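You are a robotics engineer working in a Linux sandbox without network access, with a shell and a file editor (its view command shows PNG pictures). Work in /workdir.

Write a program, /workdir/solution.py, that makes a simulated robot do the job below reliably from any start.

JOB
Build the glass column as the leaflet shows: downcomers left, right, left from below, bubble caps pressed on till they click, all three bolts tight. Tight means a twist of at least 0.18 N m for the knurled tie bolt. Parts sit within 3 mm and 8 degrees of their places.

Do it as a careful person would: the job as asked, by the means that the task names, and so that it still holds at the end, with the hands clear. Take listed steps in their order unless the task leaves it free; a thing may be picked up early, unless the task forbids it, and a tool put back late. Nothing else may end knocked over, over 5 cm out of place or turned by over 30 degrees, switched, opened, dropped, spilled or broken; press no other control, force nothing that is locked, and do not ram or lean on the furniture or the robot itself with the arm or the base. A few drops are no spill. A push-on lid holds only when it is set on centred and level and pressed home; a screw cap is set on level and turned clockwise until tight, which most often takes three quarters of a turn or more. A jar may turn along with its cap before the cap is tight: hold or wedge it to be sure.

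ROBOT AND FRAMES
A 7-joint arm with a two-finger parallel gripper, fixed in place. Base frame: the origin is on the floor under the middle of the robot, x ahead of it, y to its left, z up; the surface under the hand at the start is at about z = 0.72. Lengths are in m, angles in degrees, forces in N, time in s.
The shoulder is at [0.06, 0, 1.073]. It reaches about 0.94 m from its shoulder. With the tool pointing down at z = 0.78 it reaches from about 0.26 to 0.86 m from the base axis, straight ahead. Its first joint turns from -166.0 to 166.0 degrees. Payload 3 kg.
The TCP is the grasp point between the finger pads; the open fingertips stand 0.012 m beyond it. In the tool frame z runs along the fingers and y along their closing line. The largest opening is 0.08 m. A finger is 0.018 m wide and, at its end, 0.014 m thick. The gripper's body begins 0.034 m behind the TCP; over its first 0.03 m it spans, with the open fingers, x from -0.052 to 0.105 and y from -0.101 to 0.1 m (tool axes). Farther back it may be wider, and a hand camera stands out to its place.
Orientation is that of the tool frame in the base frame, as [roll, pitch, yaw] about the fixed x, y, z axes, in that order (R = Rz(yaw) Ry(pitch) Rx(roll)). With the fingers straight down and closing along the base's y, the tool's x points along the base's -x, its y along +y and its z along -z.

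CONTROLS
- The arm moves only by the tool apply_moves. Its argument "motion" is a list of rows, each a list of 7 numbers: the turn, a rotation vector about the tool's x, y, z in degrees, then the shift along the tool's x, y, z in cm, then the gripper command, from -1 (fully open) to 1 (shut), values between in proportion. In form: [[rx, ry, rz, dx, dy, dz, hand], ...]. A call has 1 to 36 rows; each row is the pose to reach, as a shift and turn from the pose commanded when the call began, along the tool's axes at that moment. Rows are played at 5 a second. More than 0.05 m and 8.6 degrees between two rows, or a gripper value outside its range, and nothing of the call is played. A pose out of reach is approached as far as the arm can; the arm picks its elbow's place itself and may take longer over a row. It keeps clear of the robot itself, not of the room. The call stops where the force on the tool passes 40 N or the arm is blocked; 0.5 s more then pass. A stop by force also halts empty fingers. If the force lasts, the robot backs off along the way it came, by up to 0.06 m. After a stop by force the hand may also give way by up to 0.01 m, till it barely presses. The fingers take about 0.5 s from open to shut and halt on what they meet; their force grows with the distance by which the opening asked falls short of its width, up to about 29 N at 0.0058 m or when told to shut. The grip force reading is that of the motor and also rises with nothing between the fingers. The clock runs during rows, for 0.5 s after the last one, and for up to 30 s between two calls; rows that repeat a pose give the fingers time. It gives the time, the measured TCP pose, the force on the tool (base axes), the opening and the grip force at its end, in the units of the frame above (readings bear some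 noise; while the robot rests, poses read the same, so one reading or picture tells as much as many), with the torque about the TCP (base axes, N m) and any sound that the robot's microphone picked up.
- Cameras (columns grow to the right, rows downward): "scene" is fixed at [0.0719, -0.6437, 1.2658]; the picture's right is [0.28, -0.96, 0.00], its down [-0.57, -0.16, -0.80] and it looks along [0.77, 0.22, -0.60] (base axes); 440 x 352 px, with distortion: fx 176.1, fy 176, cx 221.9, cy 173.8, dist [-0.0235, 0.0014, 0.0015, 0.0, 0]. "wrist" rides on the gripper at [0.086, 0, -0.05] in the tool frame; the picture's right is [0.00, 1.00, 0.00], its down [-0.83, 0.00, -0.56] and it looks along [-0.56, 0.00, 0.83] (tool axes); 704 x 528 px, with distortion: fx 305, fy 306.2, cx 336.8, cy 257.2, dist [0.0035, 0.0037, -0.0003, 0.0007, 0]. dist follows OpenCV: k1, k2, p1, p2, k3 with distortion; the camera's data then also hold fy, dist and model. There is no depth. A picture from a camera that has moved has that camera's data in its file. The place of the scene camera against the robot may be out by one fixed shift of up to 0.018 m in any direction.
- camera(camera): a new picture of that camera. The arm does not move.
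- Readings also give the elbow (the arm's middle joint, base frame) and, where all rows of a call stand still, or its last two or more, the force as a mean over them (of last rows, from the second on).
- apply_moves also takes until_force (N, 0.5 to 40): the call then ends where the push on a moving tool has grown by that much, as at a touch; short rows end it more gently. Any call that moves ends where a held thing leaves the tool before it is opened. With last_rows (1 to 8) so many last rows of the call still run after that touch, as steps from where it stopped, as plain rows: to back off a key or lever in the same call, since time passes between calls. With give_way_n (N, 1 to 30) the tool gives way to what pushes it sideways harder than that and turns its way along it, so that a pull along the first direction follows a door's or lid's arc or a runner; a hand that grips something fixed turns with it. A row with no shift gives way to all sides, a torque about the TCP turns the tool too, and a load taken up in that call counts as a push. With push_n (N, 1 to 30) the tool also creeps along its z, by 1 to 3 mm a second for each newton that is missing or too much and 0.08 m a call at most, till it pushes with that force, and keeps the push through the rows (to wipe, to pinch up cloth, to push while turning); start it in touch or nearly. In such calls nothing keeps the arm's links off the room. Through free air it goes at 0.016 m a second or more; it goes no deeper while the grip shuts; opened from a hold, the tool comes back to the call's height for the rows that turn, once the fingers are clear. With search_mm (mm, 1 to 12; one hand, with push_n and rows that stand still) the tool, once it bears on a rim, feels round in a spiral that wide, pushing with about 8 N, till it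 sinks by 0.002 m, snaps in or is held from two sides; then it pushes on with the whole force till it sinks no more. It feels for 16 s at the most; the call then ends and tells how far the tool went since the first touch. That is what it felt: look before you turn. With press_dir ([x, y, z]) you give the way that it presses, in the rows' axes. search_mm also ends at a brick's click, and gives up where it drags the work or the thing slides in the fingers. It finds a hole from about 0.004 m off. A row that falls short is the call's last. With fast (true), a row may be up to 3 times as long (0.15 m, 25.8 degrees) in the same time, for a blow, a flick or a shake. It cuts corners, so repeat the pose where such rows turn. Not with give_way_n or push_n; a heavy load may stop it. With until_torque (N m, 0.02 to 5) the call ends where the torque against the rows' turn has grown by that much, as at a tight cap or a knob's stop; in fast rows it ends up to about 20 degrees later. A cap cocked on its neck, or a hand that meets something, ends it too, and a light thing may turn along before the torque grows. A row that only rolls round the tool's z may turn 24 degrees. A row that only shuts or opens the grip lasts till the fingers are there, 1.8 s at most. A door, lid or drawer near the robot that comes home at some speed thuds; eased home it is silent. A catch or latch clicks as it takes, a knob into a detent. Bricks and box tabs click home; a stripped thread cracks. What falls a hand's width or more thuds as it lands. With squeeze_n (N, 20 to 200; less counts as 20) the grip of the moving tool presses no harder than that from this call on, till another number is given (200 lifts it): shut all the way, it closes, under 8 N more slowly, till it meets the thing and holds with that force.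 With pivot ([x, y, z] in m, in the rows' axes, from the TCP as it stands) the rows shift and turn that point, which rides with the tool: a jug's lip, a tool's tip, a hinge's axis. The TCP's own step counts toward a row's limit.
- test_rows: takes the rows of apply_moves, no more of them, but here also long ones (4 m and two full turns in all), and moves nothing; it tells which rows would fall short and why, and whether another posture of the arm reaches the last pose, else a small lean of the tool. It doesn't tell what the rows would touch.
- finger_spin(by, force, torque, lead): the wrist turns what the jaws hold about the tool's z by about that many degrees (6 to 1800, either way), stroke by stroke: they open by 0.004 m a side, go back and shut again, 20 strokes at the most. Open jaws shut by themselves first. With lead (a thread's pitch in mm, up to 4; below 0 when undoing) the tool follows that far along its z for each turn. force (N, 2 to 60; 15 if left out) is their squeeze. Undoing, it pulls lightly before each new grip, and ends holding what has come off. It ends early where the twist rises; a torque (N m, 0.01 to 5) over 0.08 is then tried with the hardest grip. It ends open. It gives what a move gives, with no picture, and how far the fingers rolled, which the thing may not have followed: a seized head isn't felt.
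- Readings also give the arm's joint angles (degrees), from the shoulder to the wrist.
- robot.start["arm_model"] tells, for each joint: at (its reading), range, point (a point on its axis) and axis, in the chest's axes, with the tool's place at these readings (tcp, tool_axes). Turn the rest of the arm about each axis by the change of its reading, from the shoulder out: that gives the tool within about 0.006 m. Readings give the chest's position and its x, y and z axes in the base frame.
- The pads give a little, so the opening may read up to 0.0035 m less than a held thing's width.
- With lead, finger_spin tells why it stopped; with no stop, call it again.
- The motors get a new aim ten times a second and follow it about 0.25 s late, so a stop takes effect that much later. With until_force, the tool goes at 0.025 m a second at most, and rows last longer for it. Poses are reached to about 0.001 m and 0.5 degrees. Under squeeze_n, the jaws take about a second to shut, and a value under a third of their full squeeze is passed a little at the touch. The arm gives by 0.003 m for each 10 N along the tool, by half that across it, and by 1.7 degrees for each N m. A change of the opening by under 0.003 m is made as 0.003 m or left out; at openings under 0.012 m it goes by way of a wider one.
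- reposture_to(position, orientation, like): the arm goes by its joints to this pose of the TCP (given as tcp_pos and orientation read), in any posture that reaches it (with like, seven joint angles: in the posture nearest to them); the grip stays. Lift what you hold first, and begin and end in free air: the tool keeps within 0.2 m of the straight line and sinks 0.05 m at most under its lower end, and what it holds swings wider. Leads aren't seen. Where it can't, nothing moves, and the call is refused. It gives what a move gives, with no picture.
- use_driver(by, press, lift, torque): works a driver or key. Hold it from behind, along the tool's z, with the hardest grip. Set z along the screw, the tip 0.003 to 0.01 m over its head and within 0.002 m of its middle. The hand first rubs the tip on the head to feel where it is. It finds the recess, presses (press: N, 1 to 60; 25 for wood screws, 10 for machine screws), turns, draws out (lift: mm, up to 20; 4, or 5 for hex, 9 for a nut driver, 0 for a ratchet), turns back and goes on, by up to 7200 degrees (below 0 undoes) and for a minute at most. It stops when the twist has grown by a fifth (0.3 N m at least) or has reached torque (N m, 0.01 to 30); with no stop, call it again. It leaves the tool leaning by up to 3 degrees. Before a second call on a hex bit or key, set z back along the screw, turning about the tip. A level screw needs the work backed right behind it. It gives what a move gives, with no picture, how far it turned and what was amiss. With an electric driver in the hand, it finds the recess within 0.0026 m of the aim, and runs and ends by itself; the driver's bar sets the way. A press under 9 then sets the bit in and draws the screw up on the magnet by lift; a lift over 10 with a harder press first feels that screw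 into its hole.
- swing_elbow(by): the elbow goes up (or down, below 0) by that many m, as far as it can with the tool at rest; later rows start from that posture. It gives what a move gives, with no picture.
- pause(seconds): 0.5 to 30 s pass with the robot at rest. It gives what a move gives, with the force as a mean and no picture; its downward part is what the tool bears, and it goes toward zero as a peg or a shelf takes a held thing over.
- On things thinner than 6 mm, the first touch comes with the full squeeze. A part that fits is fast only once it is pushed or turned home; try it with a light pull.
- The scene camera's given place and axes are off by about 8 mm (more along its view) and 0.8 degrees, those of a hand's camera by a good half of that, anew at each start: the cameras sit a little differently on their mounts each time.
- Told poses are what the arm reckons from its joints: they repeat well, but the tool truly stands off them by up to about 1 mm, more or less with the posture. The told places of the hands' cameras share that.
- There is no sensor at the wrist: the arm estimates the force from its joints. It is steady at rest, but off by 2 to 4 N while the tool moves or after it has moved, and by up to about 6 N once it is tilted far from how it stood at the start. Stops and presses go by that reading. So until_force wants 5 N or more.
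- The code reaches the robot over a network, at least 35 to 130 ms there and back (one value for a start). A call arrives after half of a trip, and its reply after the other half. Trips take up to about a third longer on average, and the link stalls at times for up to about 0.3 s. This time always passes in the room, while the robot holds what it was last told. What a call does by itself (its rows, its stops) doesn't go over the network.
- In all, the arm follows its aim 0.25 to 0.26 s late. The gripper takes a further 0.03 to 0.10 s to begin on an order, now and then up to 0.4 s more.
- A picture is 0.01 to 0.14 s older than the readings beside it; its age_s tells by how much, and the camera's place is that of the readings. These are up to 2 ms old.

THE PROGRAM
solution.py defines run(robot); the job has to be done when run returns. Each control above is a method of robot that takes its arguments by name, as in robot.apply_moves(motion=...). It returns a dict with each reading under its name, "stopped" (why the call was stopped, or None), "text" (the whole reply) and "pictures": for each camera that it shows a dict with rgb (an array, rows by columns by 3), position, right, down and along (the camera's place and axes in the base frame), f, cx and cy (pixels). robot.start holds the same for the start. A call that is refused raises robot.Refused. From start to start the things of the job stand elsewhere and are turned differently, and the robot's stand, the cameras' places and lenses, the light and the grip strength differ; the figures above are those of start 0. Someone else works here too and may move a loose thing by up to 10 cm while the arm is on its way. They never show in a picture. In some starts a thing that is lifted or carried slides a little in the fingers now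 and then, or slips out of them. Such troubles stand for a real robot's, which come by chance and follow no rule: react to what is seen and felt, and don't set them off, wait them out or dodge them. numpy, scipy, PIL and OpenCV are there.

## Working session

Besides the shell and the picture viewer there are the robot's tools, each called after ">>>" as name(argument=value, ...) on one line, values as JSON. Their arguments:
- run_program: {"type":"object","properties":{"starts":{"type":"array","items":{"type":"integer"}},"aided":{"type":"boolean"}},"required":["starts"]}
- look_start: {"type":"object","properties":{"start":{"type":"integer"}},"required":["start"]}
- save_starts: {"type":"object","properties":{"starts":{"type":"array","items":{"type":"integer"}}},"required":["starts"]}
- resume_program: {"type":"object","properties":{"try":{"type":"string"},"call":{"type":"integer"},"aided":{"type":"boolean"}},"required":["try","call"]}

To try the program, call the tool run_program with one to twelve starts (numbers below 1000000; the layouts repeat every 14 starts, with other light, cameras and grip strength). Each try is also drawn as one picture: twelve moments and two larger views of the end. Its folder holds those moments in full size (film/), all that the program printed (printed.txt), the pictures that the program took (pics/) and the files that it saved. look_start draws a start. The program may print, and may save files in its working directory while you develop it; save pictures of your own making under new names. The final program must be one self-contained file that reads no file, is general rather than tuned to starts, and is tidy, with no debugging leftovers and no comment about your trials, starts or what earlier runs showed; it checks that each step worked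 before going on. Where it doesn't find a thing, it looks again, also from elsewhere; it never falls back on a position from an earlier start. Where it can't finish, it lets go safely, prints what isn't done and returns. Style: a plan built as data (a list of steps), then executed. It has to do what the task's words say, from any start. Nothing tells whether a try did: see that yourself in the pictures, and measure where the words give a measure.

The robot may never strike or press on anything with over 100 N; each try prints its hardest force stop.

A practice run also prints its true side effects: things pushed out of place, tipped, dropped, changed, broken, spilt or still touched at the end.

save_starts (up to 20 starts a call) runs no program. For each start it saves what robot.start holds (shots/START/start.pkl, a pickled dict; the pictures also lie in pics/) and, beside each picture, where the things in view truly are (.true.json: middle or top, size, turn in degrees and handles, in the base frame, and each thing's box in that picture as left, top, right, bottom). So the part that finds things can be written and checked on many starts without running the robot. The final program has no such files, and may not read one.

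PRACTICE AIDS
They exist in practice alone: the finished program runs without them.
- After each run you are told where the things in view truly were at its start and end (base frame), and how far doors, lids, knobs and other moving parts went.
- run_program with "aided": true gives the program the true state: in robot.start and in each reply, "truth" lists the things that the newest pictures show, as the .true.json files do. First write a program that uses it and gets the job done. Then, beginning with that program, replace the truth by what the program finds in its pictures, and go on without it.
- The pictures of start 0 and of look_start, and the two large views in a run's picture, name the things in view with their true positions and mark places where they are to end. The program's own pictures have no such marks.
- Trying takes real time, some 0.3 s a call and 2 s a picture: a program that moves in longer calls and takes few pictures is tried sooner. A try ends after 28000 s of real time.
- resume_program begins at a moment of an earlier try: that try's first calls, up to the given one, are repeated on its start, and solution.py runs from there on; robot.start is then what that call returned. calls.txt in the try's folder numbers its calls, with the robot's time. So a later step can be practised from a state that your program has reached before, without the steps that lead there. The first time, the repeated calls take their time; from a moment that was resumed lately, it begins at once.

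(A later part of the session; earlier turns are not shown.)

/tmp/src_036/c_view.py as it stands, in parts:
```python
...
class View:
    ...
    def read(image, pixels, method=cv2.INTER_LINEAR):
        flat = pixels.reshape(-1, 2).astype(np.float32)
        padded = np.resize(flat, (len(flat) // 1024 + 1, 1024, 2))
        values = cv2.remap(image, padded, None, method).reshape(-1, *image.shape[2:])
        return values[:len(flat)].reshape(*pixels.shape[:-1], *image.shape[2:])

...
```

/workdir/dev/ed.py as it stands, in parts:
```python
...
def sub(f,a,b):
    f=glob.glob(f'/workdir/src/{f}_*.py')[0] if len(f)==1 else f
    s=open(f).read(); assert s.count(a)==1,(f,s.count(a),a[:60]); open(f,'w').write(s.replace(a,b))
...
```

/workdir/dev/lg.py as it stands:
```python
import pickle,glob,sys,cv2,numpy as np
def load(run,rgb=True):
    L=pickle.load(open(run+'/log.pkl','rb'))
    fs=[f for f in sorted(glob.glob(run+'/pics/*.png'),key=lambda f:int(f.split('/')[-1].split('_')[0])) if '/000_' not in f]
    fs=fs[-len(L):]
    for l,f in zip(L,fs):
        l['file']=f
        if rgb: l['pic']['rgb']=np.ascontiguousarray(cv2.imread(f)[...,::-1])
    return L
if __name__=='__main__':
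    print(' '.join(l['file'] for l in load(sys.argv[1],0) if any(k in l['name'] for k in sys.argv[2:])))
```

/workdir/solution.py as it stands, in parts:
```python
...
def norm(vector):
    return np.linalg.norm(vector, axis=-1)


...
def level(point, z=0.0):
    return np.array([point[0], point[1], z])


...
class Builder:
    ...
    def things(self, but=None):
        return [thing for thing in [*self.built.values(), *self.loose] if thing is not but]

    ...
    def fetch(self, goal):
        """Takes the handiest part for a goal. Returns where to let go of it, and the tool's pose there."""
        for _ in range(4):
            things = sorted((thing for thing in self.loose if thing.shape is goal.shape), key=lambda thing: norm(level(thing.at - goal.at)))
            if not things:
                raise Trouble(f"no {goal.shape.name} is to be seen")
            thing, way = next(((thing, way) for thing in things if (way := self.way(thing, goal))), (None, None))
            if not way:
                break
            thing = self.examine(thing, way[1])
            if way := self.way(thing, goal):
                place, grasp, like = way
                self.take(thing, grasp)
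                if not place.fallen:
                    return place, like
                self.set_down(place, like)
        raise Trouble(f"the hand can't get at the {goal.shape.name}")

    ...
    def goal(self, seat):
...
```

```bash
cd /workdir; sed -n 1248p solution.py; python - <<'E'
import glob
fs=sorted(glob.glob('/workdir/src/*.py'))
for f in fs:
    s=open(f).read().strip('\n')
    open(f,'w').write(s+('\n' if f==fs[-1] else '\n\n\n'))
E
cd dev; python - <<'E'
from ed import *
sub('g','''            things = sorted((thing for thing in self.loose if thing.shape is goal.shape), key=lambda thing: norm(level(thing.at - goal.at)))
''','''            things = [thing for thing in self.loose if thing.shape is goal.shape]
            things.sort(key=lambda thing: norm(level(thing.at - goal.at)))
''')
E
cd ..; python build.py final; cp -r src /tmp/src_039; cp solution.py /tmp/solution_039.py; cat src/c_view.py
```

```text
            things = sorted((thing for thing in self.loose if thing.shape is goal.shape), key=lambda thing: norm(level(thing.at - goal.at)))
1426 lines
# ---------------------------------------------------------------- pictures

def finger_boxes(opening):
    """The fingers as boxes (low corner, high corner) in the tool frame."""
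    half = opening / 2
    steps = [(0.009, half, half + 0.0155, -0.007, 0.012),
             (0.010, half + 0.007, half + 0.021, -0.018, -0.007),
             (0.011, half + 0.008, half + 0.027, -0.034, -0.018)]
    return ([[(-x, y0, z0), (x, y1, z1)] for x, y0, y1, z0, z1 in steps]
            + [[(-x, -y1, z0), (x, -y0, z1)] for x, y0, y1, z0, z1 in steps])


def corners(boxes):
    pick = np.array([[i, j, k] for i in (0, 1) for j in (0, 1) for k in (0, 1)])
    return np.array(boxes)[:, pick, np.arange(3)]


class View:
    """A picture of the wrist camera, whose mount is a shift (mm) and a turn (degrees) off its place (lens) on the tool."""

    def __init__(self, picture, lens, mount, pose, opening):
        self.picture, self.pose, self.opening = picture, pose, opening
        self.rgb = cv2.GaussianBlur(np.asarray(picture["rgb"], np.float32), (0, 0), 0.7)
        left, _, right = np.linalg.svd(np.array([picture["right"], picture["down"], picture["along"]]).T)
        self.told = pose.point(*lens), left @ right
        self.mount(mount)
        self.mask_hand()

    def mount(self, mount):
        self.eye = self.told[0] + self.told[1] @ mount[:3] * MM
        self.axes = self.told[1] @ rot(mount[3:])

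    def mask_hand(self):
        self.free = np.zeros(self.rgb.shape[:2], np.uint8)
        self.free[5:-5, 5:-5] = 1
        for box in corners(finger_boxes(self.opening) + [[(-0.02, -0.1, -0.05), (0.02, 0.1, -0.034)]]):
            outline = cv2.convexHull(self.project(self.pose.at + box @ self.pose.axes.T).astype(np.int32))
            cv2.fillConvexPoly(self.free, outline, 0)
            cv2.polylines(self.free, [outline], True, 0, 5)

    def project(self, points):
        """Pixel coordinates of base-frame points; what is behind the lens falls outside the picture."""
        picture, local = self.picture, (points - self.eye) @ self.axes
        depth = np.maximum(local[..., 2], 1e-6)
        x, y = np.clip(local[..., 0] / depth, -4, 4), np.clip(local[..., 1] / depth, -4, 4)
        k1, k2, p1, p2, k3 = picture.get("dist", (0, 0, 0, 0, 0))
        r = x * x + y * y
        gain = 1 + r * (k1 + r * (k2 + r * k3))
        column = picture["f"] * (x * gain + 2 * p1 * x * y + p2 * (r + 2 * x * x)) + picture["cx"]
        row = picture.get("fy", picture["f"]) * (y * gain + p1 * (r + 2 * y * y) + 2 * p2 * x * y) + picture["cy"]
        return np.stack([column, row], -1) - 0.5

    @staticmethod
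    def read(image, pixels, method=cv2.INTER_LINEAR):
        flat = pixels.reshape(-1, 2).astype(np.float32)
        padded = np.resize(flat, (len(flat) // 1024 + 1, 1024, 2))
        values = cv2.remap(image, padded, None, method).reshape(-1, *image.shape[2:])
        return values[:len(flat)].reshape(*pixels.shape[:-1], *image.shape[2:])

    def colour(self, points):
        return self.read(self.rgb, self.project(points))

    def shows(self, points):
        return self.read(self.free, self.project(points), cv2.INTER_NEAREST) > 0


def warmth(rgb):
    return (rgb[..., 0] - rgb[..., 2]) / (abs(rgb.mean(-1)) + 10)


def inside(shape, points, margin=0.15):
    """Which points (mm, in the shape's frame) lie in its body."""
    radius, z = np.hypot(points[..., 0], points[..., 1]), points[..., 2]
    return np.any([(radius > (inner + margin if inner else -1)) & (radius < outer - margin)
                   & (z > low - 0.01) & (z < high - 0.01) for inner, outer, low, high in shape.drums], 0)


def outline(thing, view, others=()):
    """The edges of a thing that a view shows: points (m, its own frame), tangents, outward directions, cues."""
    shape, eye = thing.shape, (view.eye - thing.at) @ thing.axes / MM
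    edges = []
    for radius, z, cue, *centre in shape.rings:
        out = circle(1, int(16 + 2 * radius))
        edges.append((out * radius + [*(centre or (0, 0)), z], np.cross(UP, out), out, cue))
    for radius, low, high, cue in shape.sides:
        if norm(eye[:2]) > 2 * radius:
            for sign in (-1, 1):
                out = toward(bearing(eye) + sign * np.degrees(np.arccos(radius / norm(eye[:2]))))
                edges.append((out * radius + np.linspace(UP * low, UP * high, int(5 + (high - low) / 5)), UP, out, cue))
    for start, end, cue in shape.lines:
        along = unit(np.subtract(end, start))
        count = int(np.clip(norm(np.subtract(end, start)) / 3, 12, 32))
        edges.append((np.linspace(start, end, count)[1:-1], along, np.cross(along, UP), cue))
    points, tangents, outs = (np.vstack([np.broadcast_to(edge[k], edge[0].shape) for edge in edges]) for k in range(3))
    cues = np.concatenate([np.full(len(edge[0]), edge[3]) for edge in edges])
    rays = points[:, None] + unit(eye - points)[:, None] * np.geomspace(0.6, 70, 36)[:, None]
    seen = view.shows(thing.at + points * MM @ thing.axes.T)
    for other in (thing, *others):
        if not other.shape.clear and norm(other.middle - thing.middle) < 0.06 + thing.shape.height / 2:
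            seen &= ~inside(other.shape, ((thing.at - other.at) / MM + rays @ thing.axes.T) @ other.axes).any(1)
    return points[seen] * MM, tangents[seen], outs[seen], cues[seen]


def edge_pixels(thing, view, points, tangents, outs):
    """Where edges fall in the picture, and their outward normals there."""
    pixels, ahead, beyond = (view.project(thing.at + (points + 1e-4 * step) @ thing.axes.T) for step in (0, tangents, outs))
    normals = unit(ahead - pixels)[:, ::-1] * [1, -1]
    return pixels, normals * np.where(((beyond - pixels) * normals).sum(1) < 0, -1, 1)[:, None]


def edge_profiles(view, pixels, normals, cues, reach):
    """Along each normal, in half pixels: the strength of an edge there, and whether it is of the expected kind."""
    offsets = np.arange(-2 * np.ceil(reach) - 4, 2 * np.ceil(reach) + 5) / 2
    rgb = view.read(view.rgb, pixels[:, None] + offsets[:, None] * normals[:, None], cv2.INTER_CUBIC)
    strength = norm(rgb[:, 4:-2] - rgb[:, 2:-4])
    lighter = (rgb[:, 2:-4] - rgb[:, 4:-2]).sum(-1)
    warmer = warmth(rgb[:, :-6]) - warmth(rgb[:, 6:])
    fitting = np.choose(cues[:, None], [True, lighter < 0, lighter > 0, warmer > 0.07, warmer < -0.07])
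    return offsets[3:-3], strength, fitting


def nearest_edges(view, pixels, normals, cues, reach):
    """How far along each normal the picture has the edge; nan where it has none."""
    offsets, strength, fitting = edge_profiles(view, pixels, normals, cues, reach)
    before, here, after = strength[:, :-2], strength[:, 1:-1], strength[:, 2:]
    peaks = (here >= after) & (here > before) & (here > 4) & fitting[:, 1:-1]
    merit = peaks * np.sqrt(here) * np.exp(-(offsets[1:-1] / reach) ** 2)
    best = np.arange(len(pixels)), merit.argmax(1)
    fraction = (before[best] - after[best]) / np.minimum(before[best] - 2 * here[best] + after[best], -1e-6) / 4
    return np.where(merit[best] > 0, offsets[1:-1][best[1]] + fraction, np.nan)


def adjust(views, pose_of, spread, reaches=(3, 2, 2), start=None, others=()):
    """Fits the parameters of pose_of (prior: zero, give or take spread) to the edges in the views.

    Returns them and the thing, scored by the share of its edges that the pictures bear out.
    """
    spread = np.array(spread, float)
    values = np.zeros(len(spread)) if start is None else np.array(start, float)
    free, score = np.flatnonzero(spread), 0.0
    for reach in reaches:
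        slopes, misses = [], []
        for view in views:
            thing = pose_of(values)
            points, tangents, outs, cues = outline(thing, view, others)
            if len(points) < 8:
                continue
            pixels, normals = edge_pixels(thing, view, points, tangents, outs)
            grain = max(1.0, view.picture["f"] * 0.55 * MM / norm(thing.top - view.eye))
            misses.append(nearest_edges(view, pixels, normals, cues, reach * grain) / grain)
            columns = []
            for nudge in np.eye(len(values))[free] * 0.01:
                moved = pose_of(values + nudge)
                columns.append(((view.project(moved.at + points @ moved.axes.T) - pixels) * normals).sum(1) / 0.01)
            slopes.append(np.transpose(columns) / grain)
        if not misses:
            break
        slopes, misses = np.vstack(slopes), np.concatenate(misses)
        found, misses, step = ~np.isnan(misses), np.nan_to_num(misses), np.zeros(len(free))
        for _ in range(8):
            weighted = slopes.T * found / (1 + ((misses - slopes @ step) / (reach / 4)) ** 2)
            step = np.linalg.solve(weighted @ slopes + np.diag(spread[free] ** -2),
                                   weighted @ misses - values[free] / spread[free] ** 2)
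        values[free] += step
        score = float(np.mean(found & (abs(misses - slopes @ step) < 1.0)))
    return values, replace(pose_of(values), score=score)


def best_shift(views, thing, directions, span, others=()):
    """The shift (mm along two directions, up to span) at which a thing's edges match the pictures best."""
    steps = np.linspace(-span, span, 2 * int(np.clip(span * 2, 6, 25)) + 1)
    shifts = np.stack(np.meshgrid(steps, steps), -1).reshape(-1, 2)
    merit = np.zeros(len(shifts))
    for view in views:
        points, tangents, outs, cues = outline(thing, view, others)
        if len(points) < 8:
            continue
        pixels, normals = edge_pixels(thing, view, points, tangents, outs)
        moved = view.project(thing.at + points @ thing.axes.T + (shifts * MM @ directions)[:, None])
        along = ((moved - pixels) * normals).sum(-1)
        offsets, strength, fitting = edge_profiles(view, pixels, normals, cues, abs(along).max() + 1)
        strength = (strength * fitting)[np.arange(len(points)), np.rint((along - offsets[0]) * 2).astype(int)]
        merit += (strength / (strength + 15)).sum(1)
    return shifts[np.argmax(merit - 1e-6 * norm(shifts))]


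def best_turn(views, thing, reach, others=()):
    """A thing turned about its own axis to where its holes, corners or marks match the pictures best."""
    marks = replace(thing.shape, rings=[ring for ring in thing.shape.rings if ring[3:]], sides=[])

    def merit(angle):
        turned, total = replace(thing.spun(angle), shape=marks), 0.0
        for view in views:
            points, tangents, outs, cues = outline(turned, view, others)
            if len(points):
                _, strength, fitting = edge_profiles(view, *edge_pixels(turned, view, points, tangents, outs), cues, reach)
                strength = np.minimum((strength * fitting).max(1), np.median((strength * fitting).max(1)))
                total += ((strength - 5) / (strength + 15)).sum()
        return total

    return thing.spun(max(np.arange(0, thing.shape.period, 4), key=merit, default=0))


def displaced(thing, frame, pivot, change):
    """A thing shifted (mm) along and turned (degrees) about the axes of a frame at a pivot."""
    return thing.turned(rot(frame @ change[3:]), pivot).shifted(frame @ change[:3] * MM)


def locate(views, thing, spread, span=0, frame=np.eye(3), pivot=None, others=()):
    """Refines a thing's pose; spread tells how far it may be off in shift (mm) and turn (degrees)."""
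    pivot = thing.at if pivot is None else pivot
    start = np.zeros(6)
    if span:
        loosest = np.argsort(spread[:3])[1:]
        start[loosest] = best_shift(views, thing, frame.T[loosest], span, others)
    return adjust(views, lambda change: displaced(thing, frame, pivot, change), spread, start=start, others=others)[1]


def calibrate(views, foot):
    """The camera's mount and the foot's pose that best explain several views of the foot."""
    def pose_of(values):
        for view in views:
            view.mount(values[:6])
        return displaced(foot, np.eye(3), foot.at, values[6:])

    values, foot = adjust(views, pose_of, [5, 5, 5, 0.6, 0.6, 0.6, 8, 8, 2, 0, 0, 3], (24, 18, 12, 8, 5, 3, 2, 2))
    return values[:6], foot
```

>>> run_program(starts=[200,201,202,203,204,205,206,207,208,209,210,211])

```text
start 200: the program ran to its end; ended at 1319 s after 842 calls; force stops 0; side effects: none; picture: runs/039_start200/film.png
truly, at the start (base frame, m): sight glass middle [0.742, 0.518, 0.749], turned -44.0 degrees; bubble plate middle [0.77, 0.28, 0.75], turned 90.0 degrees; brass downcomer middle [0.613, 0.0, 0.748], turned 178.0 degrees; sight glass middle [0.765, 0.38, 0.749], turned -90.0 degrees; bubble plate middle [0.68, 0.28, 0.75], turned -90.0 degrees; brass downcomer middle [0.595, -0.095, 0.75], turned -90.0 degrees; sight glass middle [0.639, 0.478, 0.749], turned 125.0 degrees; bubble plate middle [0.59, 0.28, 0.75], turned 90.0 degrees; brass downcomer middle [0.595, -0.15, 0.75], turned -90.0 degrees; sight glass middle [0.685, 0.384, 0.749], turned 83.0 degrees; three-lobed head flange middle [0.648, -0.235, 0.757], turned -90.0 degrees; dial thermometer middle [0.53, 0.029, 0.751], turned 16.0 degrees;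 bubble cap middle [0.707, -0.011, 0.741], turned -80.0 degrees; bubble cap middle [0.655, -0.095, 0.741], turned -90.0 degrees; bubble cap middle [0.655, -0.15, 0.741], turned -90.0 degrees; knurled tie bolt middle [0.77, -0.05, 0.821], turned -90.0 degrees
truly, at the end (base frame, m): sight glass middle [0.639, 0.111, 0.88], turned -10.0 degrees; bubble plate middle [0.639, 0.111, 0.866], turned 90.0 degrees; sight glass middle [0.64, 0.111, 0.806], turned -75.0 degrees; bubble plate middle [0.64, 0.111, 0.792], turned 89.0 degrees; sight glass middle [0.64, 0.111, 0.843], turned 124.0 degrees; bubble plate middle [0.64, 0.111, 0.829], turned -90.0 degrees; sight glass middle [0.64, 0.111, 0.769], turned 53.0 degrees; three-lobed head flange middle [0.653, 0.111, 0.91], turned -90.0 degrees; dial thermometer middle [0.639, 0.111, 0.927], turned -86.0 degrees; knurled tie bolt middle [0.692, 0.11, 0.828], turned -120.0 degrees; knurled tie bolt middle [0.614, 0.155, 0.828], turned -59.0 degrees; knurled tie bolt middle [0.614, 0.065, 0.828], turned -81.0 degrees; column foot middle [0.645, 0.11, 0.744], turned -90.0 degrees; column kit board middle [0.67, 0.11, 0.748], turned -90.0 degrees
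find the foot
find the parts
fit glass 1
fit plate 1
  the plate does not sit as it should
fit plate 1
fit downcomer 1
fit cap 1
fit glass 2
fit plate 2
  the plate does not sit as it should
fit plate 2
fit downcomer 2
fit cap 2
fit glass 3
fit plate 3
fit downcomer 3
fit cap 3
fit glass 4
fit flange
fit bolt 1
fit bolt 2
fit bolt 3
screw bolt 1 in
screw bolt 2 in
screw bolt 3 in
tighten the bolts
fit the thermometer
the column is built

start 201: the program ran to its end; ended at 1112 s after 715 calls; force stops 0; side effects: none; picture: runs/039_start201/film.png
truly, at the start (base frame, m): sight glass middle [0.796, 0.472, 0.749], turned 0.0 degrees; bubble plate middle [0.77, 0.28, 0.75], turned 90.0 degrees; brass downcomer middle [0.595, -0.04, 0.75], turned -90.0 degrees; sight glass middle [0.765, 0.38, 0.749], turned -90.0 degrees; bubble plate middle [0.68, 0.28, 0.75], turned -90.0 degrees; brass downcomer middle [0.595, -0.095, 0.75], turned -90.0 degrees; sight glass middle [0.682, 0.485, 0.749], turned -55.0 degrees; bubble plate middle [0.59, 0.28, 0.75], turned 90.0 degrees; brass downcomer middle [0.595, -0.15, 0.75], turned -90.0 degrees; sight glass middle [0.611, 0.365, 0.749], turned 73.0 degrees; three-lobed head flange middle [0.648, -0.235, 0.757], turned -90.0 degrees; dial thermometer middle [0.804, 0.059, 0.751], turned -66.0 degrees; bubble cap middle [0.716, -0.008, 0.741], turned 49.0 degrees; bubble cap middle [0.627, -0.092, 0.741], turned -77.0 degrees; bubble cap middle [0.655, -0.15, 0.741], turned -90.0 degrees; knurled tie bolt middle [0.77, -0.05, 0.821], turned -90.0 degrees
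truly, at the end (base frame, m): sight glass middle [0.64, 0.111, 0.88], turned -121.0 degrees; sight glass middle [0.64, 0.11, 0.806], turned -75.0 degrees; sight glass middle [0.64, 0.11, 0.843], turned -145.0 degrees; sight glass middle [0.64, 0.11, 0.769], turned 58.0 degrees; three-lobed head flange middle [0.653, 0.111, 0.91], turned -90.0 degrees; dial thermometer middle [0.641, 0.11, 0.927], turned -87.0 degrees; knurled tie bolt middle [0.692, 0.11, 0.828], turned -135.0 degrees; knurled tie bolt middle [0.614, 0.155, 0.828], turned -48.0 degrees; knurled tie bolt middle [0.614, 0.065, 0.828], turned -82.0 degrees; column foot middle [0.645, 0.11, 0.744], turned -90.0 degrees; column kit board middle [0.67, 0.11, 0.748], turned -90.0 degrees
find the foot
find the parts
fit glass 1
fit plate 1
fit downcomer 1
fit cap 1
fit glass 2
fit plate 2
fit downcomer 2
fit cap 2
fit glass 3
fit plate 3
fit downcomer 3
fit cap 3
fit glass 4
fit flange
fit bolt 1
fit bolt 2
fit bolt 3
screw bolt 1 in
screw bolt 2 in
screw bolt 3 in
tighten the bolts
fit the thermometer
the column is built

start 202: the program ran to its end; ended at 1132 s after 732 calls; force stops 0; side effects: none; picture: runs/039_start202/film.png
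truly, at the start (base frame, m): sight glass middle [0.806, -0.276, 0.749], turned -135.0 degrees; bubble plate middle [0.672, -0.417, 0.75], turned 45.0 degrees; brass downcomer middle [0.322, -0.52, 0.75], turned -135.0 degrees; sight glass middle [0.748, -0.359, 0.749], turned -137.0 degrees; bubble plate middle [0.608, -0.354, 0.75], turned -135.0 degrees; brass downcomer middle [0.283, -0.559, 0.75], turned -135.0 degrees; sight glass middle [0.733, -0.172, 0.749], turned 176.0 degrees; bubble plate middle [0.544, -0.29, 0.75], turned 45.0 degrees; brass downcomer middle [0.244, -0.598, 0.75], turned -135.0 degrees; sight glass middle [0.642, -0.256, 0.749], turned 108.0 degrees; three-lobed head flange middle [0.221, -0.695, 0.757], turned -135.0 degrees; dial thermometer middle [0.504, -0.609, 0.751], turned 27.0 degrees; bubble cap middle [0.424, -0.586, 0.741], turned 85.0 degrees; bubble cap middle [0.325, -0.601, 0.741], turned -135.0 degrees; bubble cap middle [0.282, -0.622, 0.741], turned -78.0 degrees; knurled tie bolt middle [0.438, -0.651, 0.821], turned -135.0 degrees
truly, at the end (base frame, m): sight glass middle [0.459, -0.447, 0.806], turned 178.0 degrees; sight glass middle [0.459, -0.447, 0.769], turned 92.0 degrees; three-lobed head flange middle [0.468, -0.455, 0.91], turned -135.0 degrees; dial thermometer middle [0.459, -0.446, 0.927], turned -131.0 degrees; knurled tie bolt middle [0.496, -0.483, 0.828], turned 177.0 degrees; knurled tie bolt middle [0.473, -0.396, 0.828], turned -87.0 degrees; knurled tie bolt middle [0.409, -0.459, 0.828], turned -110.0 degrees; column foot middle [0.463, -0.449, 0.744], turned -135.0 degrees; column kit board middle [0.481, -0.467, 0.748], turned -135.0 degrees
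find the foot
find the parts
fit glass 1
fit plate 1
fit downcomer 1
fit cap 1
fit glass 2
fit plate 2
fit downcomer 2
fit cap 2
fit glass 3
fit plate 3
fit downcomer 3
fit cap 3
fit glass 4
fit flange
fit bolt 1
fit bolt 2
fit bolt 3
screw bolt 1 in
screw bolt 2 in
screw bolt 3 in
tighten the bolts
fit the thermometer
the column is built

start 203: the program ran to its end; ended at 1133 s after 708 calls; force stops 0; side effects: none; picture: runs/039_start203/film.png
truly, at the start (base frame, m): sight glass middle [0.753, 0.518, 0.749], turned 17.0 degrees; bubble plate middle [0.77, 0.28, 0.75], turned 90.0 degrees; brass downcomer middle [0.595, -0.04, 0.75], turned -90.0 degrees; sight glass middle [0.776, 0.373, 0.749], turned 28.0 degrees; bubble plate middle [0.68, 0.28, 0.75], turned -90.0 degrees; brass downcomer middle [0.595, -0.095, 0.75], turned -90.0 degrees; sight glass middle [0.631, 0.49, 0.749], turned -16.0 degrees; bubble plate middle [0.59, 0.28, 0.75], turned 90.0 degrees; brass downcomer middle [0.595, -0.15, 0.75], turned -90.0 degrees; sight glass middle [0.674, 0.386, 0.749], turned -36.0 degrees; three-lobed head flange middle [0.648, -0.235, 0.757], turned -90.0 degrees; dial thermometer middle [0.802, 0.112, 0.752], turned -3.0 degrees; bubble cap middle [0.626, -0.055, 0.741], turned -92.0 degrees; bubble cap middle [0.655, -0.095, 0.741], turned -90.0 degrees; bubble cap middle [0.655, -0.15, 0.741], turned -90.0 degrees; knurled tie bolt middle [0.77, -0.05, 0.821], turned -90.0 degrees
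truly, at the end (base frame, m): sight glass middle [0.64, 0.109, 0.88], turned -103.0 degrees; bubble plate middle [0.64, 0.109, 0.866], turned 89.0 degrees; sight glass middle [0.64, 0.11, 0.806], turned 58.0 degrees; bubble plate middle [0.64, 0.11, 0.792], turned 89.0 degrees; sight glass middle [0.64, 0.109, 0.843], turned -76.0 degrees; sight glass middle [0.64, 0.11, 0.769], turned -51.0 degrees; three-lobed head flange middle [0.653, 0.109, 0.91], turned -90.0 degrees; dial thermometer middle [0.64, 0.109, 0.927], turned -87.0 degrees; knurled tie bolt middle [0.692, 0.11, 0.828], turned -118.0 degrees; knurled tie bolt middle [0.614, 0.155, 0.828], turned -45.0 degrees; knurled tie bolt middle [0.614, 0.065, 0.828], turned -68.0 degrees; column foot middle [0.645, 0.11, 0.744], turned -90.0 degrees; column kit board middle [0.67, 0.11, 0.748], turned -90.0 degrees
find the foot
find the parts
fit glass 1
fit plate 1
fit downcomer 1
fit cap 1
fit glass 2
fit plate 2
fit downcomer 2
fit cap 2
fit glass 3
fit plate 3
fit downcomer 3
fit cap 3
fit glass 4
fit flange
fit bolt 1
fit bolt 2
fit bolt 3
screw bolt 1 in
screw bolt 2 in
screw bolt 3 in
tighten the bolts
fit the thermometer
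the column is built

start 204: the program ran to its end; ended at 1244 s after 787 calls; force stops 0; side effects: none; picture: runs/039_start204/film.png
truly, at the start (base frame, m): sight glass middle [0.806, -0.276, 0.749], turned -135.0 degrees; bubble plate middle [0.672, -0.417, 0.75], turned 45.0 degrees; brass downcomer middle [0.322, -0.52, 0.75], turned -135.0 degrees; sight glass middle [0.739, -0.343, 0.749], turned -135.0 degrees; bubble plate middle [0.608, -0.354, 0.75], turned -135.0 degrees; brass downcomer middle [0.283, -0.559, 0.75], turned -135.0 degrees; sight glass middle [0.73, -0.182, 0.749], turned 35.0 degrees; bubble plate middle [0.544, -0.29, 0.75], turned 45.0 degrees; brass downcomer middle [0.244, -0.598, 0.75], turned -135.0 degrees; sight glass middle [0.637, -0.248, 0.749], turned 7.0 degrees; three-lobed head flange middle [0.221, -0.695, 0.757], turned -135.0 degrees; dial thermometer middle [0.573, -0.512, 0.751], turned 47.0 degrees; bubble cap middle [0.372, -0.547, 0.741], turned -47.0 degrees; bubble cap middle [0.325, -0.601, 0.741], turned -135.0 degrees; bubble cap middle [0.279, -0.614, 0.741], turned 69.0 degrees; knurled tie bolt middle [0.438, -0.651, 0.821], turned -135.0 degrees
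truly, at the end (base frame, m): sight glass middle [0.46, -0.446, 0.88], turned -91.0 degrees; bubble plate middle [0.46, -0.446, 0.866], turned 44.0 degrees; sight glass middle [0.459, -0.446, 0.806], turned -166.0 degrees; bubble plate middle [0.46, -0.446, 0.792], turned 44.0 degrees; sight glass middle [0.46, -0.447, 0.843], turned -25.0 degrees; bubble plate middle [0.459, -0.446, 0.829], turned -135.0 degrees; sight glass middle [0.46, -0.446, 0.769], turned -8.0 degrees; three-lobed head flange middle [0.469, -0.455, 0.91], turned -135.0 degrees; dial thermometer middle [0.46, -0.446, 0.927], turned -132.0 degrees; knurled tie bolt middle [0.496, -0.483, 0.828], turned 106.0 degrees; knurled tie bolt middle [0.473, -0.396, 0.828], turned -72.0 degrees; knurled tie bolt middle [0.409, -0.459, 0.828], turned -112.0 degrees; column foot middle [0.463, -0.449, 0.744], turned -135.0 degrees; column kit board middle [0.481, -0.467, 0.748], turned -135.0 degrees
find the foot
find the parts
fit glass 1
fit plate 1
fit downcomer 1
fit cap 1
fit glass 2
fit plate 2
fit downcomer 2
fit cap 2
fit glass 3
fit plate 3
fit downcomer 3
  stopped in row 10: the held thing left the tool
fit downcomer 3
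fit cap 3
fit glass 4
fit flange
fit bolt 1
  stopped in row 5: the held thing left the tool
fit bolt 1
fit bolt 2
fit bolt 3
screw bolt 1 in
screw bolt 2 in
screw bolt 3 in
tighten the bolts
fit the thermometer
the column is built

start 205: the program ran to its end; ended at 1198 s after 754 calls; force stops 0; side effects: none; picture: runs/039_start205/film.png
truly, at the start (base frame, m): sight glass middle [0.872, -0.262, 0.746], turned 35.0 degrees; bubble plate middle [0.672, -0.417, 0.75], turned 45.0 degrees; brass downcomer middle [0.364, -0.501, 0.748], turned 170.0 degrees; sight glass middle [0.739, -0.343, 0.749], turned -135.0 degrees; bubble plate middle [0.608, -0.354, 0.75], turned -135.0 degrees; brass downcomer middle [0.283, -0.559, 0.75], turned -135.0 degrees; sight glass middle [0.752, -0.161, 0.749], turned -76.0 degrees; bubble plate middle [0.544, -0.29, 0.75], turned 45.0 degrees; brass downcomer middle [0.244, -0.598, 0.75], turned -135.0 degrees; sight glass middle [0.668, -0.272, 0.749], turned -135.0 degrees; three-lobed head flange middle [0.221, -0.695, 0.757], turned -135.0 degrees; dial thermometer middle [0.576, -0.576, 0.751], turned 156.0 degrees; bubble cap middle [0.364, -0.562, 0.741], turned -135.0 degrees; bubble cap middle [0.325, -0.601, 0.741], turned -135.0 degrees; bubble cap middle [0.286, -0.64, 0.741], turned -135.0 degrees; knurled tie bolt middle [0.438, -0.651, 0.821], turned -135.0 degrees
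truly, at the end (base frame, m): sight glass middle [0.46, -0.446, 0.88], turned -94.0 degrees; bubble plate middle [0.46, -0.446, 0.866], turned 44.0 degrees; sight glass middle [0.46, -0.446, 0.806], turned -165.0 degrees; bubble plate middle [0.46, -0.446, 0.829], turned -135.0 degrees; sight glass middle [0.46, -0.446, 0.843], turned -122.0 degrees; bubble plate middle [0.459, -0.446, 0.792], turned 44.0 degrees; sight glass middle [0.46, -0.446, 0.769], turned -150.0 degrees; three-lobed head flange middle [0.469, -0.455, 0.91], turned -135.0 degrees; dial thermometer middle [0.46, -0.446, 0.927], turned -132.0 degrees; knurled tie bolt middle [0.496, -0.482, 0.828], turned -171.0 degrees; knurled tie bolt middle [0.473, -0.395, 0.828], turned -77.0 degrees; knurled tie bolt middle [0.409, -0.459, 0.828], turned -105.0 degrees; column foot middle [0.463, -0.449, 0.744], turned -135.0 degrees; column kit board middle [0.481, -0.467, 0.748], turned -135.0 degrees
find the foot
find the parts
fit glass 1
fit plate 1
fit downcomer 1
fit cap 1
fit glass 2
fit plate 2
fit downcomer 2
fit cap 2
fit glass 3
fit plate 3
fit downcomer 3
fit cap 3
fit glass 4
fit flange
fit bolt 1
fit bolt 2
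fit bolt 3
screw bolt 1 in
screw bolt 2 in
screw bolt 3 in
tighten the bolts
fit the thermometer
the column is built

start 206: the program ran to its end; ended at 1154 s after 746 calls; force stops 0; side effects: none; picture: runs/039_start206/film.png
truly, at the start (base frame, m): sight glass middle [0.789, 0.501, 0.749], turned -177.0 degrees; bubble plate middle [0.77, 0.28, 0.75], turned 90.0 degrees; brass downcomer middle [0.595, -0.04, 0.75], turned -90.0 degrees; sight glass middle [0.765, 0.38, 0.749], turned -90.0 degrees; bubble plate middle [0.68, 0.28, 0.75], turned -90.0 degrees; brass downcomer middle [0.595, -0.095, 0.75], turned -90.0 degrees; sight glass middle [0.619, 0.471, 0.749], turned -109.0 degrees; bubble plate middle [0.59, 0.28, 0.75], turned 90.0 degrees; brass downcomer middle [0.595, -0.15, 0.75], turned -90.0 degrees; sight glass middle [0.647, 0.361, 0.749], turned -105.0 degrees; three-lobed head flange middle [0.648, -0.235, 0.757], turned -90.0 degrees; dial thermometer middle [0.806, 0.164, 0.751], turned -47.0 degrees; bubble cap middle [0.747, -0.007, 0.741], turned -103.0 degrees; bubble cap middle [0.655, -0.095, 0.741], turned -90.0 degrees; bubble cap middle [0.655, -0.15, 0.741], turned -90.0 degrees; knurled tie bolt middle [0.77, -0.05, 0.821], turned -90.0 degrees
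truly, at the end (base frame, m): sight glass middle [0.64, 0.111, 0.88], turned 78.0 degrees; bubble plate middle [0.64, 0.111, 0.866], turned 89.0 degrees; sight glass middle [0.64, 0.111, 0.806], turned -45.0 degrees; bubble plate middle [0.64, 0.11, 0.792], turned 90.0 degrees; sight glass middle [0.64, 0.111, 0.843], turned -139.0 degrees; bubble plate middle [0.64, 0.11, 0.829], turned -90.0 degrees; sight glass middle [0.64, 0.11, 0.769], turned -121.0 degrees; three-lobed head flange middle [0.653, 0.11, 0.91], turned -90.0 degrees; dial thermometer middle [0.64, 0.111, 0.927], turned -88.0 degrees; knurled tie bolt middle [0.692, 0.11, 0.828], turned -116.0 degrees; knurled tie bolt middle [0.614, 0.155, 0.828], turned -51.0 degrees; knurled tie bolt middle [0.614, 0.065, 0.828], turned -68.0 degrees; column foot middle [0.645, 0.11, 0.744], turned -90.0 degrees; column kit board middle [0.67, 0.11, 0.748], turned -90.0 degrees
find the foot
find the parts
fit glass 1
fit plate 1
fit downcomer 1
fit cap 1
fit glass 2
fit plate 2
fit downcomer 2
fit cap 2
fit glass 3
fit plate 3
fit downcomer 3
fit cap 3
fit glass 4
fit flange
fit bolt 1
fit bolt 2
fit bolt 3
screw bolt 1 in
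screw bolt 2 in
screw bolt 3 in
tighten the bolts
fit the thermometer
the column is built

start 207: the program ran to its end; ended at 1236 s after 783 calls; force stops 0; side effects: none; picture: runs/039_start207/film.png
truly, at the start (base frame, m): sight glass middle [0.782, 0.511, 0.749], turned -42.0 degrees; bubble plate middle [0.77, 0.28, 0.75], turned 90.0 degrees; brass downcomer middle [0.595, -0.04, 0.75], turned -90.0 degrees; sight glass middle [0.796, 0.367, 0.749], turned -172.0 degrees; bubble plate middle [0.68, 0.28, 0.75], turned -90.0 degrees; brass downcomer middle [0.595, -0.095, 0.75], turned -90.0 degrees; sight glass middle [0.658, 0.526, 0.749], turned 176.0 degrees; bubble plate middle [0.59, 0.28, 0.75], turned 90.0 degrees; brass downcomer middle [0.595, -0.15, 0.75], turned -90.0 degrees; sight glass middle [0.684, 0.364, 0.749], turned 11.0 degrees; three-lobed head flange middle [0.648, -0.235, 0.757], turned -90.0 degrees; dial thermometer middle [0.5, -0.062, 0.736], turned 95.0 degrees; bubble cap middle [0.637, -0.015, 0.741], turned -13.0 degrees; bubble cap middle [0.655, -0.095, 0.741], turned -90.0 degrees; bubble cap middle [0.655, -0.15, 0.741], turned -90.0 degrees; knurled tie bolt middle [0.77, -0.05, 0.821], turned -90.0 degrees
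truly, at the end (base frame, m): sight glass middle [0.64, 0.111, 0.88], turned -163.0 degrees; sight glass middle [0.64, 0.111, 0.806], turned -127.0 degrees; bubble plate middle [0.64, 0.111, 0.792], turned 90.0 degrees; sight glass middle [0.64, 0.111, 0.843], turned -155.0 degrees; bubble plate middle [0.64, 0.111, 0.829], turned -90.0 degrees; sight glass middle [0.64, 0.111, 0.769], turned -4.0 degrees; three-lobed head flange middle [0.653, 0.111, 0.91], turned -90.0 degrees; dial thermometer middle [0.64, 0.111, 0.927], turned -87.0 degrees; knurled tie bolt middle [0.692, 0.11, 0.828], turned -138.0 degrees; knurled tie bolt middle [0.614, 0.155, 0.828], turned -55.0 degrees; knurled tie bolt middle [0.614, 0.065, 0.828], turned -99.0 degrees; column foot middle [0.645, 0.11, 0.744], turned -90.0 degrees; column kit board middle [0.67, 0.11, 0.748], turned -90.0 degrees
find the foot
find the parts
fit glass 1
fit plate 1
fit downcomer 1
fit cap 1
fit glass 2
fit plate 2
fit downcomer 2
fit cap 2
fit glass 3
fit plate 3
fit downcomer 3
fit cap 3
fit glass 4
fit flange
fit bolt 1
fit bolt 2
fit bolt 3
screw bolt 1 in
screw bolt 2 in
screw bolt 3 in
tighten the bolts
fit the thermometer
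  the thermometer does not sit as it should
fit the thermometer
the column is built

start 208: the program ran to its end; ended at 1088 s after 720 calls; force stops 0; side effects: none; picture: runs/039_start208/film.png
truly, at the start (base frame, m): sight glass middle [0.765, 0.475, 0.749], turned -90.0 degrees; bubble plate middle [0.77, 0.28, 0.75], turned 90.0 degrees; brass downcomer middle [0.595, -0.04, 0.75], turned -90.0 degrees; sight glass middle [0.765, 0.38, 0.749], turned -90.0 degrees; bubble plate middle [0.68, 0.28, 0.75], turned -90.0 degrees; brass downcomer middle [0.595, -0.095, 0.75], turned -90.0 degrees; sight glass middle [0.68, 0.458, 0.749], turned -1.0 degrees; bubble plate middle [0.59, 0.28, 0.75], turned 90.0 degrees; brass downcomer middle [0.595, -0.15, 0.75], turned -90.0 degrees; sight glass middle [0.665, 0.38, 0.749], turned -90.0 degrees; three-lobed head flange middle [0.648, -0.235, 0.757], turned -90.0 degrees; dial thermometer middle [0.528, -0.127, 0.751], turned -59.0 degrees; bubble cap middle [0.623, -0.006, 0.741], turned 30.0 degrees; bubble cap middle [0.655, -0.095, 0.741], turned -90.0 degrees; bubble cap middle [0.672, -0.149, 0.741], turned -35.0 degrees; knurled tie bolt middle [0.77, -0.05, 0.821], turned -90.0 degrees
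truly, at the end (base frame, m): bubble plate middle [0.641, 0.11, 0.866], turned 89.0 degrees; sight glass middle [0.64, 0.11, 0.806], turned -76.0 degrees; bubble plate middle [0.64, 0.11, 0.829], turned -90.0 degrees; sight glass middle [0.641, 0.11, 0.843], turned -62.0 degrees; bubble plate middle [0.64, 0.11, 0.792], turned 89.0 degrees; sight glass middle [0.64, 0.11, 0.769], turned -106.0 degrees; three-lobed head flange middle [0.653, 0.109, 0.91], turned -90.0 degrees; dial thermometer middle [0.64, 0.11, 0.927], turned -88.0 degrees; knurled tie bolt middle [0.692, 0.11, 0.828], turned -114.0 degrees; knurled tie bolt middle [0.614, 0.155, 0.828], turned -51.0 degrees; knurled tie bolt middle [0.614, 0.065, 0.828], turned -82.0 degrees; column foot middle [0.645, 0.11, 0.744], turned -90.0 degrees; column kit board middle [0.67, 0.11, 0.748], turned -90.0 degrees
find the foot
find the parts
fit glass 1
fit plate 1
fit downcomer 1
fit cap 1
fit glass 2
fit plate 2
fit downcomer 2
fit cap 2
fit glass 3
fit plate 3
fit downcomer 3
fit cap 3
fit glass 4
fit flange
fit bolt 1
fit bolt 2
fit bolt 3
screw bolt 1 in
screw bolt 2 in
screw bolt 3 in
tighten the bolts
fit the thermometer
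the column is built

start 209: the program ran to its end; ended at 735 s after 467 calls; force stops 0; side effects: none; picture: runs/039_start209/film.png
truly, at the start (base frame, m): sight glass middle [0.912, -0.17, 0.749], turned -135.0 degrees; bubble plate middle [0.778, -0.311, 0.75], turned 45.0 degrees; brass downcomer middle [0.428, -0.414, 0.75], turned -135.0 degrees; sight glass middle [0.845, -0.237, 0.749], turned -135.0 degrees; bubble plate middle [0.714, -0.247, 0.75], turned -135.0 degrees; brass downcomer middle [0.389, -0.453, 0.75], turned -135.0 degrees; sight glass middle [0.821, -0.052, 0.749], turned -100.0 degrees; bubble plate middle [0.651, -0.184, 0.75], turned 45.0 degrees; brass downcomer middle [0.35, -0.491, 0.75], turned -135.0 degrees; sight glass middle [0.758, -0.144, 0.749], turned 100.0 degrees; three-lobed head flange middle [0.327, -0.589, 0.757], turned -135.0 degrees; dial thermometer middle [0.6, -0.511, 0.751], turned 44.0 degrees; bubble cap middle [0.471, -0.44, 0.741], turned 33.0 degrees; bubble cap middle [0.431, -0.495, 0.741], turned -135.0 degrees; bubble cap middle [0.392, -0.534, 0.741], turned -135.0 degrees; knurled tie bolt middle [0.545, -0.544, 0.821], turned -135.0 degrees
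truly, at the end (base frame, m): sight glass middle [0.566, -0.339, 0.88], turned 104.0 degrees; bubble plate middle [0.566, -0.338, 0.866], turned 45.0 degrees; sight glass middle [0.565, -0.34, 0.806], turned -105.0 degrees; bubble plate middle [0.566, -0.339, 0.792], turned 45.0 degrees; sight glass middle [0.566, -0.339, 0.843], turned -175.0 degrees; bubble plate middle [0.566, -0.34, 0.829], turned -135.0 degrees; sight glass middle [0.566, -0.339, 0.769], turned 86.0 degrees; three-lobed head flange middle [0.328, -0.607, 0.756], turned -134.0 degrees; dial thermometer middle [0.6, -0.511, 0.751], turned 44.0 degrees; bubble cap middle [0.566, -0.339, 0.873], turned -75.0 degrees; knurled tie bolt middle [0.545, -0.544, 0.821], turned -135.0 degrees; knurled tie bolt middle [0.484, -0.605, 0.821], turned -135.0 degrees; knurled tie bolt middle [0.424, -0.665, 0.821], turned -135.0 degrees; column foot middle [0.569, -0.343, 0.744], turned -135.0 degrees; column kit board middle [0.587, -0.361, 0.748], turned -135.0 degrees
find the foot
find the parts
fit glass 1
fit plate 1
fit downcomer 1
fit cap 1
fit glass 2
fit plate 2
fit downcomer 2
fit cap 2
fit glass 3
fit plate 3
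fit downcomer 3
fit cap 3
fit glass 4
fit flange
  stopped in row 3: the held thing left the tool
fit flange
  the flange is no longer where it was
fit flange
  the flange is no longer where it was
fit flange
  the flange is no longer where it was
fit flange
  the flange is no longer where it was
fit flange
  the flange is no longer where it was
not done: fit flange, fit bolt 1, fit bolt 2, fit bolt 3, screw bolt 1 in, screw bolt 2 in, screw bolt 3 in, tighten the bolts, fit the thermometer

start 210: the program ran to its end; ended at 1358 s after 800 calls; force stops 0; side effects: none; picture: runs/039_start210/film.png
truly, at the start (base frame, m): sight glass middle [0.933, -0.145, 0.749], turned -14.0 degrees; bubble plate middle [0.778, -0.311, 0.75], turned 45.0 degrees; brass downcomer middle [0.444, -0.414, 0.748], turned -86.0 degrees; sight glass middle [0.845, -0.237, 0.749], turned -135.0 degrees; bubble plate middle [0.714, -0.248, 0.75], turned -135.0 degrees; brass downcomer middle [0.389, -0.453, 0.75], turned -135.0 degrees; sight glass middle [0.841, -0.054, 0.749], turned -159.0 degrees; bubble plate middle [0.65, -0.184, 0.75], turned 45.0 degrees; sight glass middle [0.765, -0.115, 0.749], turned -105.0 degrees; three-lobed head flange middle [0.327, -0.589, 0.757], turned -135.0 degrees; dial thermometer middle [0.348, -0.358, 0.736], turned 160.0 degrees; bubble cap middle [0.51, -0.47, 0.741], turned -129.0 degrees; bubble cap middle [0.431, -0.495, 0.741], turned -135.0 degrees; bubble cap middle [0.413, -0.611, 0.741], turned 65.0 degrees; knurled tie bolt middle [0.544, -0.545, 0.821], turned -135.0 degrees; knurled tie bolt middle [0.484, -0.605, 0.821], turned -135.0 degrees
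truly, at the end (base frame, m): sight glass middle [0.565, -0.34, 0.769], turned -150.0 degrees; bubble plate middle [0.565, -0.341, 0.829], turned -134.0 degrees; sight glass middle [0.565, -0.34, 0.843], turned 156.0 degrees; bubble plate middle [0.566, -0.34, 0.792], turned 44.0 degrees; sight glass middle [0.565, -0.34, 0.806], turned -136.0 degrees; three-lobed head flange middle [0.574, -0.349, 0.91], turned -136.0 degrees; dial thermometer middle [0.565, -0.339, 0.927], turned -132.0 degrees; knurled tie bolt middle [0.602, -0.376, 0.828], turned -177.0 degrees; knurled tie bolt middle [0.579, -0.289, 0.828], turned -98.0 degrees; knurled tie bolt middle [0.515, -0.353, 0.828], turned -139.0 degrees; column foot middle [0.569, -0.343, 0.744], turned -135.0 degrees; column kit board middle [0.587, -0.361, 0.748], turned -135.0 degrees; column leaflet middle [0.952, -0.382, 0.853], turned -136.0 degrees
find the foot
find the parts
fit glass 1
fit plate 1
fit downcomer 1
fit cap 1
fit glass 2
fit plate 2
fit downcomer 2
fit cap 2
fit glass 3
fit plate 3
fit downcomer 3
fit cap 3
fit glass 4
fit flange
fit bolt 1
fit bolt 2
fit bolt 3
screw bolt 1 in
screw bolt 2 in
screw bolt 3 in
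tighten the bolts
fit the thermometer
  the thermometer does not sit as it should
fit the thermometer
the column is built

start 211: the program ran to its end; ended at 1156 s after 719 calls; force stops 0; side effects: none; picture: runs/039_start211/film.png
truly, at the start (base frame, m): sight glass middle [0.769, 0.495, 0.749], turned 77.0 degrees; bubble plate middle [0.77, 0.28, 0.75], turned 90.0 degrees; brass downcomer middle [0.595, -0.04, 0.75], turned -90.0 degrees; sight glass middle [0.765, 0.38, 0.749], turned -90.0 degrees; bubble plate middle [0.68, 0.28, 0.75], turned -90.0 degrees; brass downcomer middle [0.595, -0.095, 0.75], turned -90.0 degrees; sight glass middle [0.654, 0.527, 0.749], turned 134.0 degrees; bubble plate middle [0.59, 0.28, 0.75], turned 90.0 degrees; brass downcomer middle [0.595, -0.15, 0.75], turned -90.0 degrees; sight glass middle [0.64, 0.424, 0.749], turned -154.0 degrees; three-lobed head flange middle [0.648, -0.235, 0.757], turned -90.0 degrees; dial thermometer middle [0.812, 0.043, 0.751], turned -88.0 degrees; bubble cap middle [0.749, -0.011, 0.741], turned -17.0 degrees; bubble cap middle [0.64, -0.094, 0.741], turned -168.0 degrees; bubble cap middle [0.738, -0.177, 0.741], turned -37.0 degrees; knurled tie bolt middle [0.77, -0.05, 0.821], turned -90.0 degrees
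truly, at the end (base frame, m): sight glass middle [0.641, 0.111, 0.842], turned -27.0 degrees; sight glass middle [0.64, 0.11, 0.769], turned -105.0 degrees; bubble plate middle [0.64, 0.11, 0.792], turned 89.0 degrees; sight glass middle [0.641, 0.11, 0.806], turned -170.0 degrees; three-lobed head flange middle [0.653, 0.111, 0.909], turned -90.0 degrees; dial thermometer middle [0.64, 0.111, 0.926], turned -87.0 degrees; knurled tie bolt middle [0.692, 0.11, 0.828], turned 135.0 degrees; knurled tie bolt middle [0.614, 0.155, 0.828], turned -173.0 degrees; knurled tie bolt middle [0.614, 0.065, 0.828], turned 137.0 degrees; column foot middle [0.645, 0.11, 0.744], turned -90.0 degrees; column kit board middle [0.67, 0.11, 0.748], turned -90.0 degrees
find the foot
find the parts
fit glass 1
fit plate 1
fit downcomer 1
fit cap 1
fit glass 2
fit plate 2
fit downcomer 2
fit cap 2
fit glass 3
fit plate 3
fit downcomer 3
fit cap 3
fit glass 4
fit flange
fit bolt 1
fit bolt 2
fit bolt 3
screw bolt 1 in
screw bolt 2 in
screw bolt 3 in
tighten the bolts
fit the thermometer
the column is built
```

```bash
cd /workdir; ls runs/039_start209; ls runs/039_start209/pics | tail -150 | grep png | tr '\n' ' '; tail -3 runs/039_start209/calls.txt; cat runs/039_start209/pics/$(ls runs/039_start209/pics | grep json | tail -1); cat dev/common.py
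```

```text
calls.txt
film
film.png
pics
printed.txt
solution.py
333_wrist.png 335_wrist.png 337_wrist.png 339_wrist.png 345_wrist.png 351_wrist.png 353_wrist.png 355_wrist.png 359_wrist.png 361_wrist.png 363_wrist.png 365_wrist.png 367_wrist.png 370_wrist.png 372_wrist.png 375_wrist.png 377_wrist.png 379_wrist.png 381_wrist.png 385_wrist.png 387_wrist.png 389_wrist.png 393_wrist.png 395_wrist.png 397_wrist.png 399_wrist.png 401_wrist.png 404_wrist.png 406_wrist.png 409_wrist.png 411_wrist.png 413_wrist.png 415_wrist.png 419_wrist.png 421_wrist.png 423_wrist.png 427_wrist.png 429_wrist.png 431_wrist.png 433_wrist.png 435_wrist.png 437_wrist.png 439_wrist.png 441_wrist.png 443_wrist.png 446_wrist.png 448_wrist.png 452_wrist.png 454_wrist.png 456_wrist.png 459_wrist.png 461_wrist.png 463_wrist.png 465_wrist.png 467_wrist.png 471_wrist.png 473_wrist.png 475_wrist.png 477_wrist.png 479_wrist.png 481_wrist.png 486_wrist.png 488_wrist.png 490_wrist.png 493_wrist.png 495_wrist.png 497_wrist.png 499_wrist.png 501_wrist.png 503_wrist.png 505_wrist.png 508_wrist.png 510_wrist.png 512_wrist.png 514_wrist.png 465 734.1 s apply_moves
466 734.1 s camera
467 735.5 s apply_moves
{"position": [0.3029, -0.5334, 0.8776], "right": [0.9865, 0.1472, 0.0723], "down": [0.1168, -0.9402, 0.32], "along": [0.1151, -0.3072, -0.9446], "f": 305.0, "cx": 336.8, "cy": 257.2, "fy": 306.2, "dist": [0.0035, 0.0037, -0.0003, 0.0007, 0], "model": "radial", "age_s": 0.083}import glob,pickle,os,sys,json
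import numpy as np
for f in sorted(glob.glob('/workdir/src/[a-y]_*.py')): exec(compile(open(f).read(),f,'exec'))
from lg import load
from vis import save
np.set_printoptions(suppress=True,precision=2,linewidth=200)
LENS=np.array([.086,0,-.05])
def mkview(l,m=np.zeros(6)):
    o=l['o']; v=View(l['pic'],LENS if l.get('lens') is None else l['lens'],m,Pose(np.array(o['tcp_pos']),Rotation.from_euler('xyz',o['orientation'],degrees=True).as_matrix()),o['width']); v.tcp,v.tool=v.pose.at,v.pose.axes; v.l=l; return v
def kit_of(s):
    s%=14
    if s in(0,13): return level(yawed(-45)@[.64,.16,0],.732),-45
    if s==2: return level(yawed(-45)@[.64,.11,0],.732),-45
    if s in(6,8,9): return level(yawed(-45)@[.64,.01,0],.732),-45
    return np.array([.64,.11,.732]),0
def startno(r): return int(r.rstrip('/').split('start')[-1])
def overlay(v,things,size=400,pad=1.25,others=(),label=''):
    uv=[];cu=[]
    for t in things:
        P,T,O,C=outline(t,v,others); uv.append(v.project(t.at+P@t.axes.T)); cu.append(C)
    uv=np.vstack(uv); cu=np.concatenate(cu)
    if len(uv)==0: return np.zeros((size,size,3),np.uint8)
    c=(uv.min(0)+uv.max(0))/2; h=max(22,(uv.max(0)-uv.min(0)).max()/2*pad); s=size/2/h
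    M=np.array([[-s,0,size/2+s*c[0]],[0,-s,size/2+s*c[1]]])
    im=cv2.warpAffine(v.picture['rgb'],M,(size,size),flags=cv2.INTER_CUBIC)
    for p,k in zip(uv@M[:,:2].T+M[:,2],cu): cv2.circle(im,(int(p[0]*16),int(p[1]*16)),20,[(0,255,0),(0,80,255),(255,255,0),(255,0,0),(0,255,255)][k],-1,cv2.LINE_AA,4)
    cv2.putText(im,label,(3,14),0,.45,(255,0,255)); return im
def grid(ims,cols):
    ims=ims+[ims[0]*0]*(-len(ims)%cols)
    return np.vstack([np.hstack(ims[i:i+cols]) for i in range(0,len(ims),cols)])
def builder_at(run,title):
    class R: pass
    r=R(); r.start=pickle.load(open('/workdir/shots/0/start.pkl','rb')); b=Builder(r)
    c=[c for c in pickle.load(open(f'/workdir/runs/{run}/cps.pkl','rb')).values() if c['next']==title][0]
    U=lambda p:Thing(globals()[p[0].upper()],*p[1:])
    b.arm.mount=c['mount']; b.arm.lens=c['lens']; b.board=Board(U(c['board'])); b.built={k:U(t) for k,t in c['built'].items()}; b.loose=[U(t) for t in c['loose']]; vars(b).update(c['extra']); return b
def hl(x,yaw=0): return 'none' if x is None else 'h%.0f l%.0f'%(wrap(bearing(x.axes[:,1])-90-yaw),np.degrees(np.arcsin(-x.axes[2,0])))
def trace(*a): pass
```

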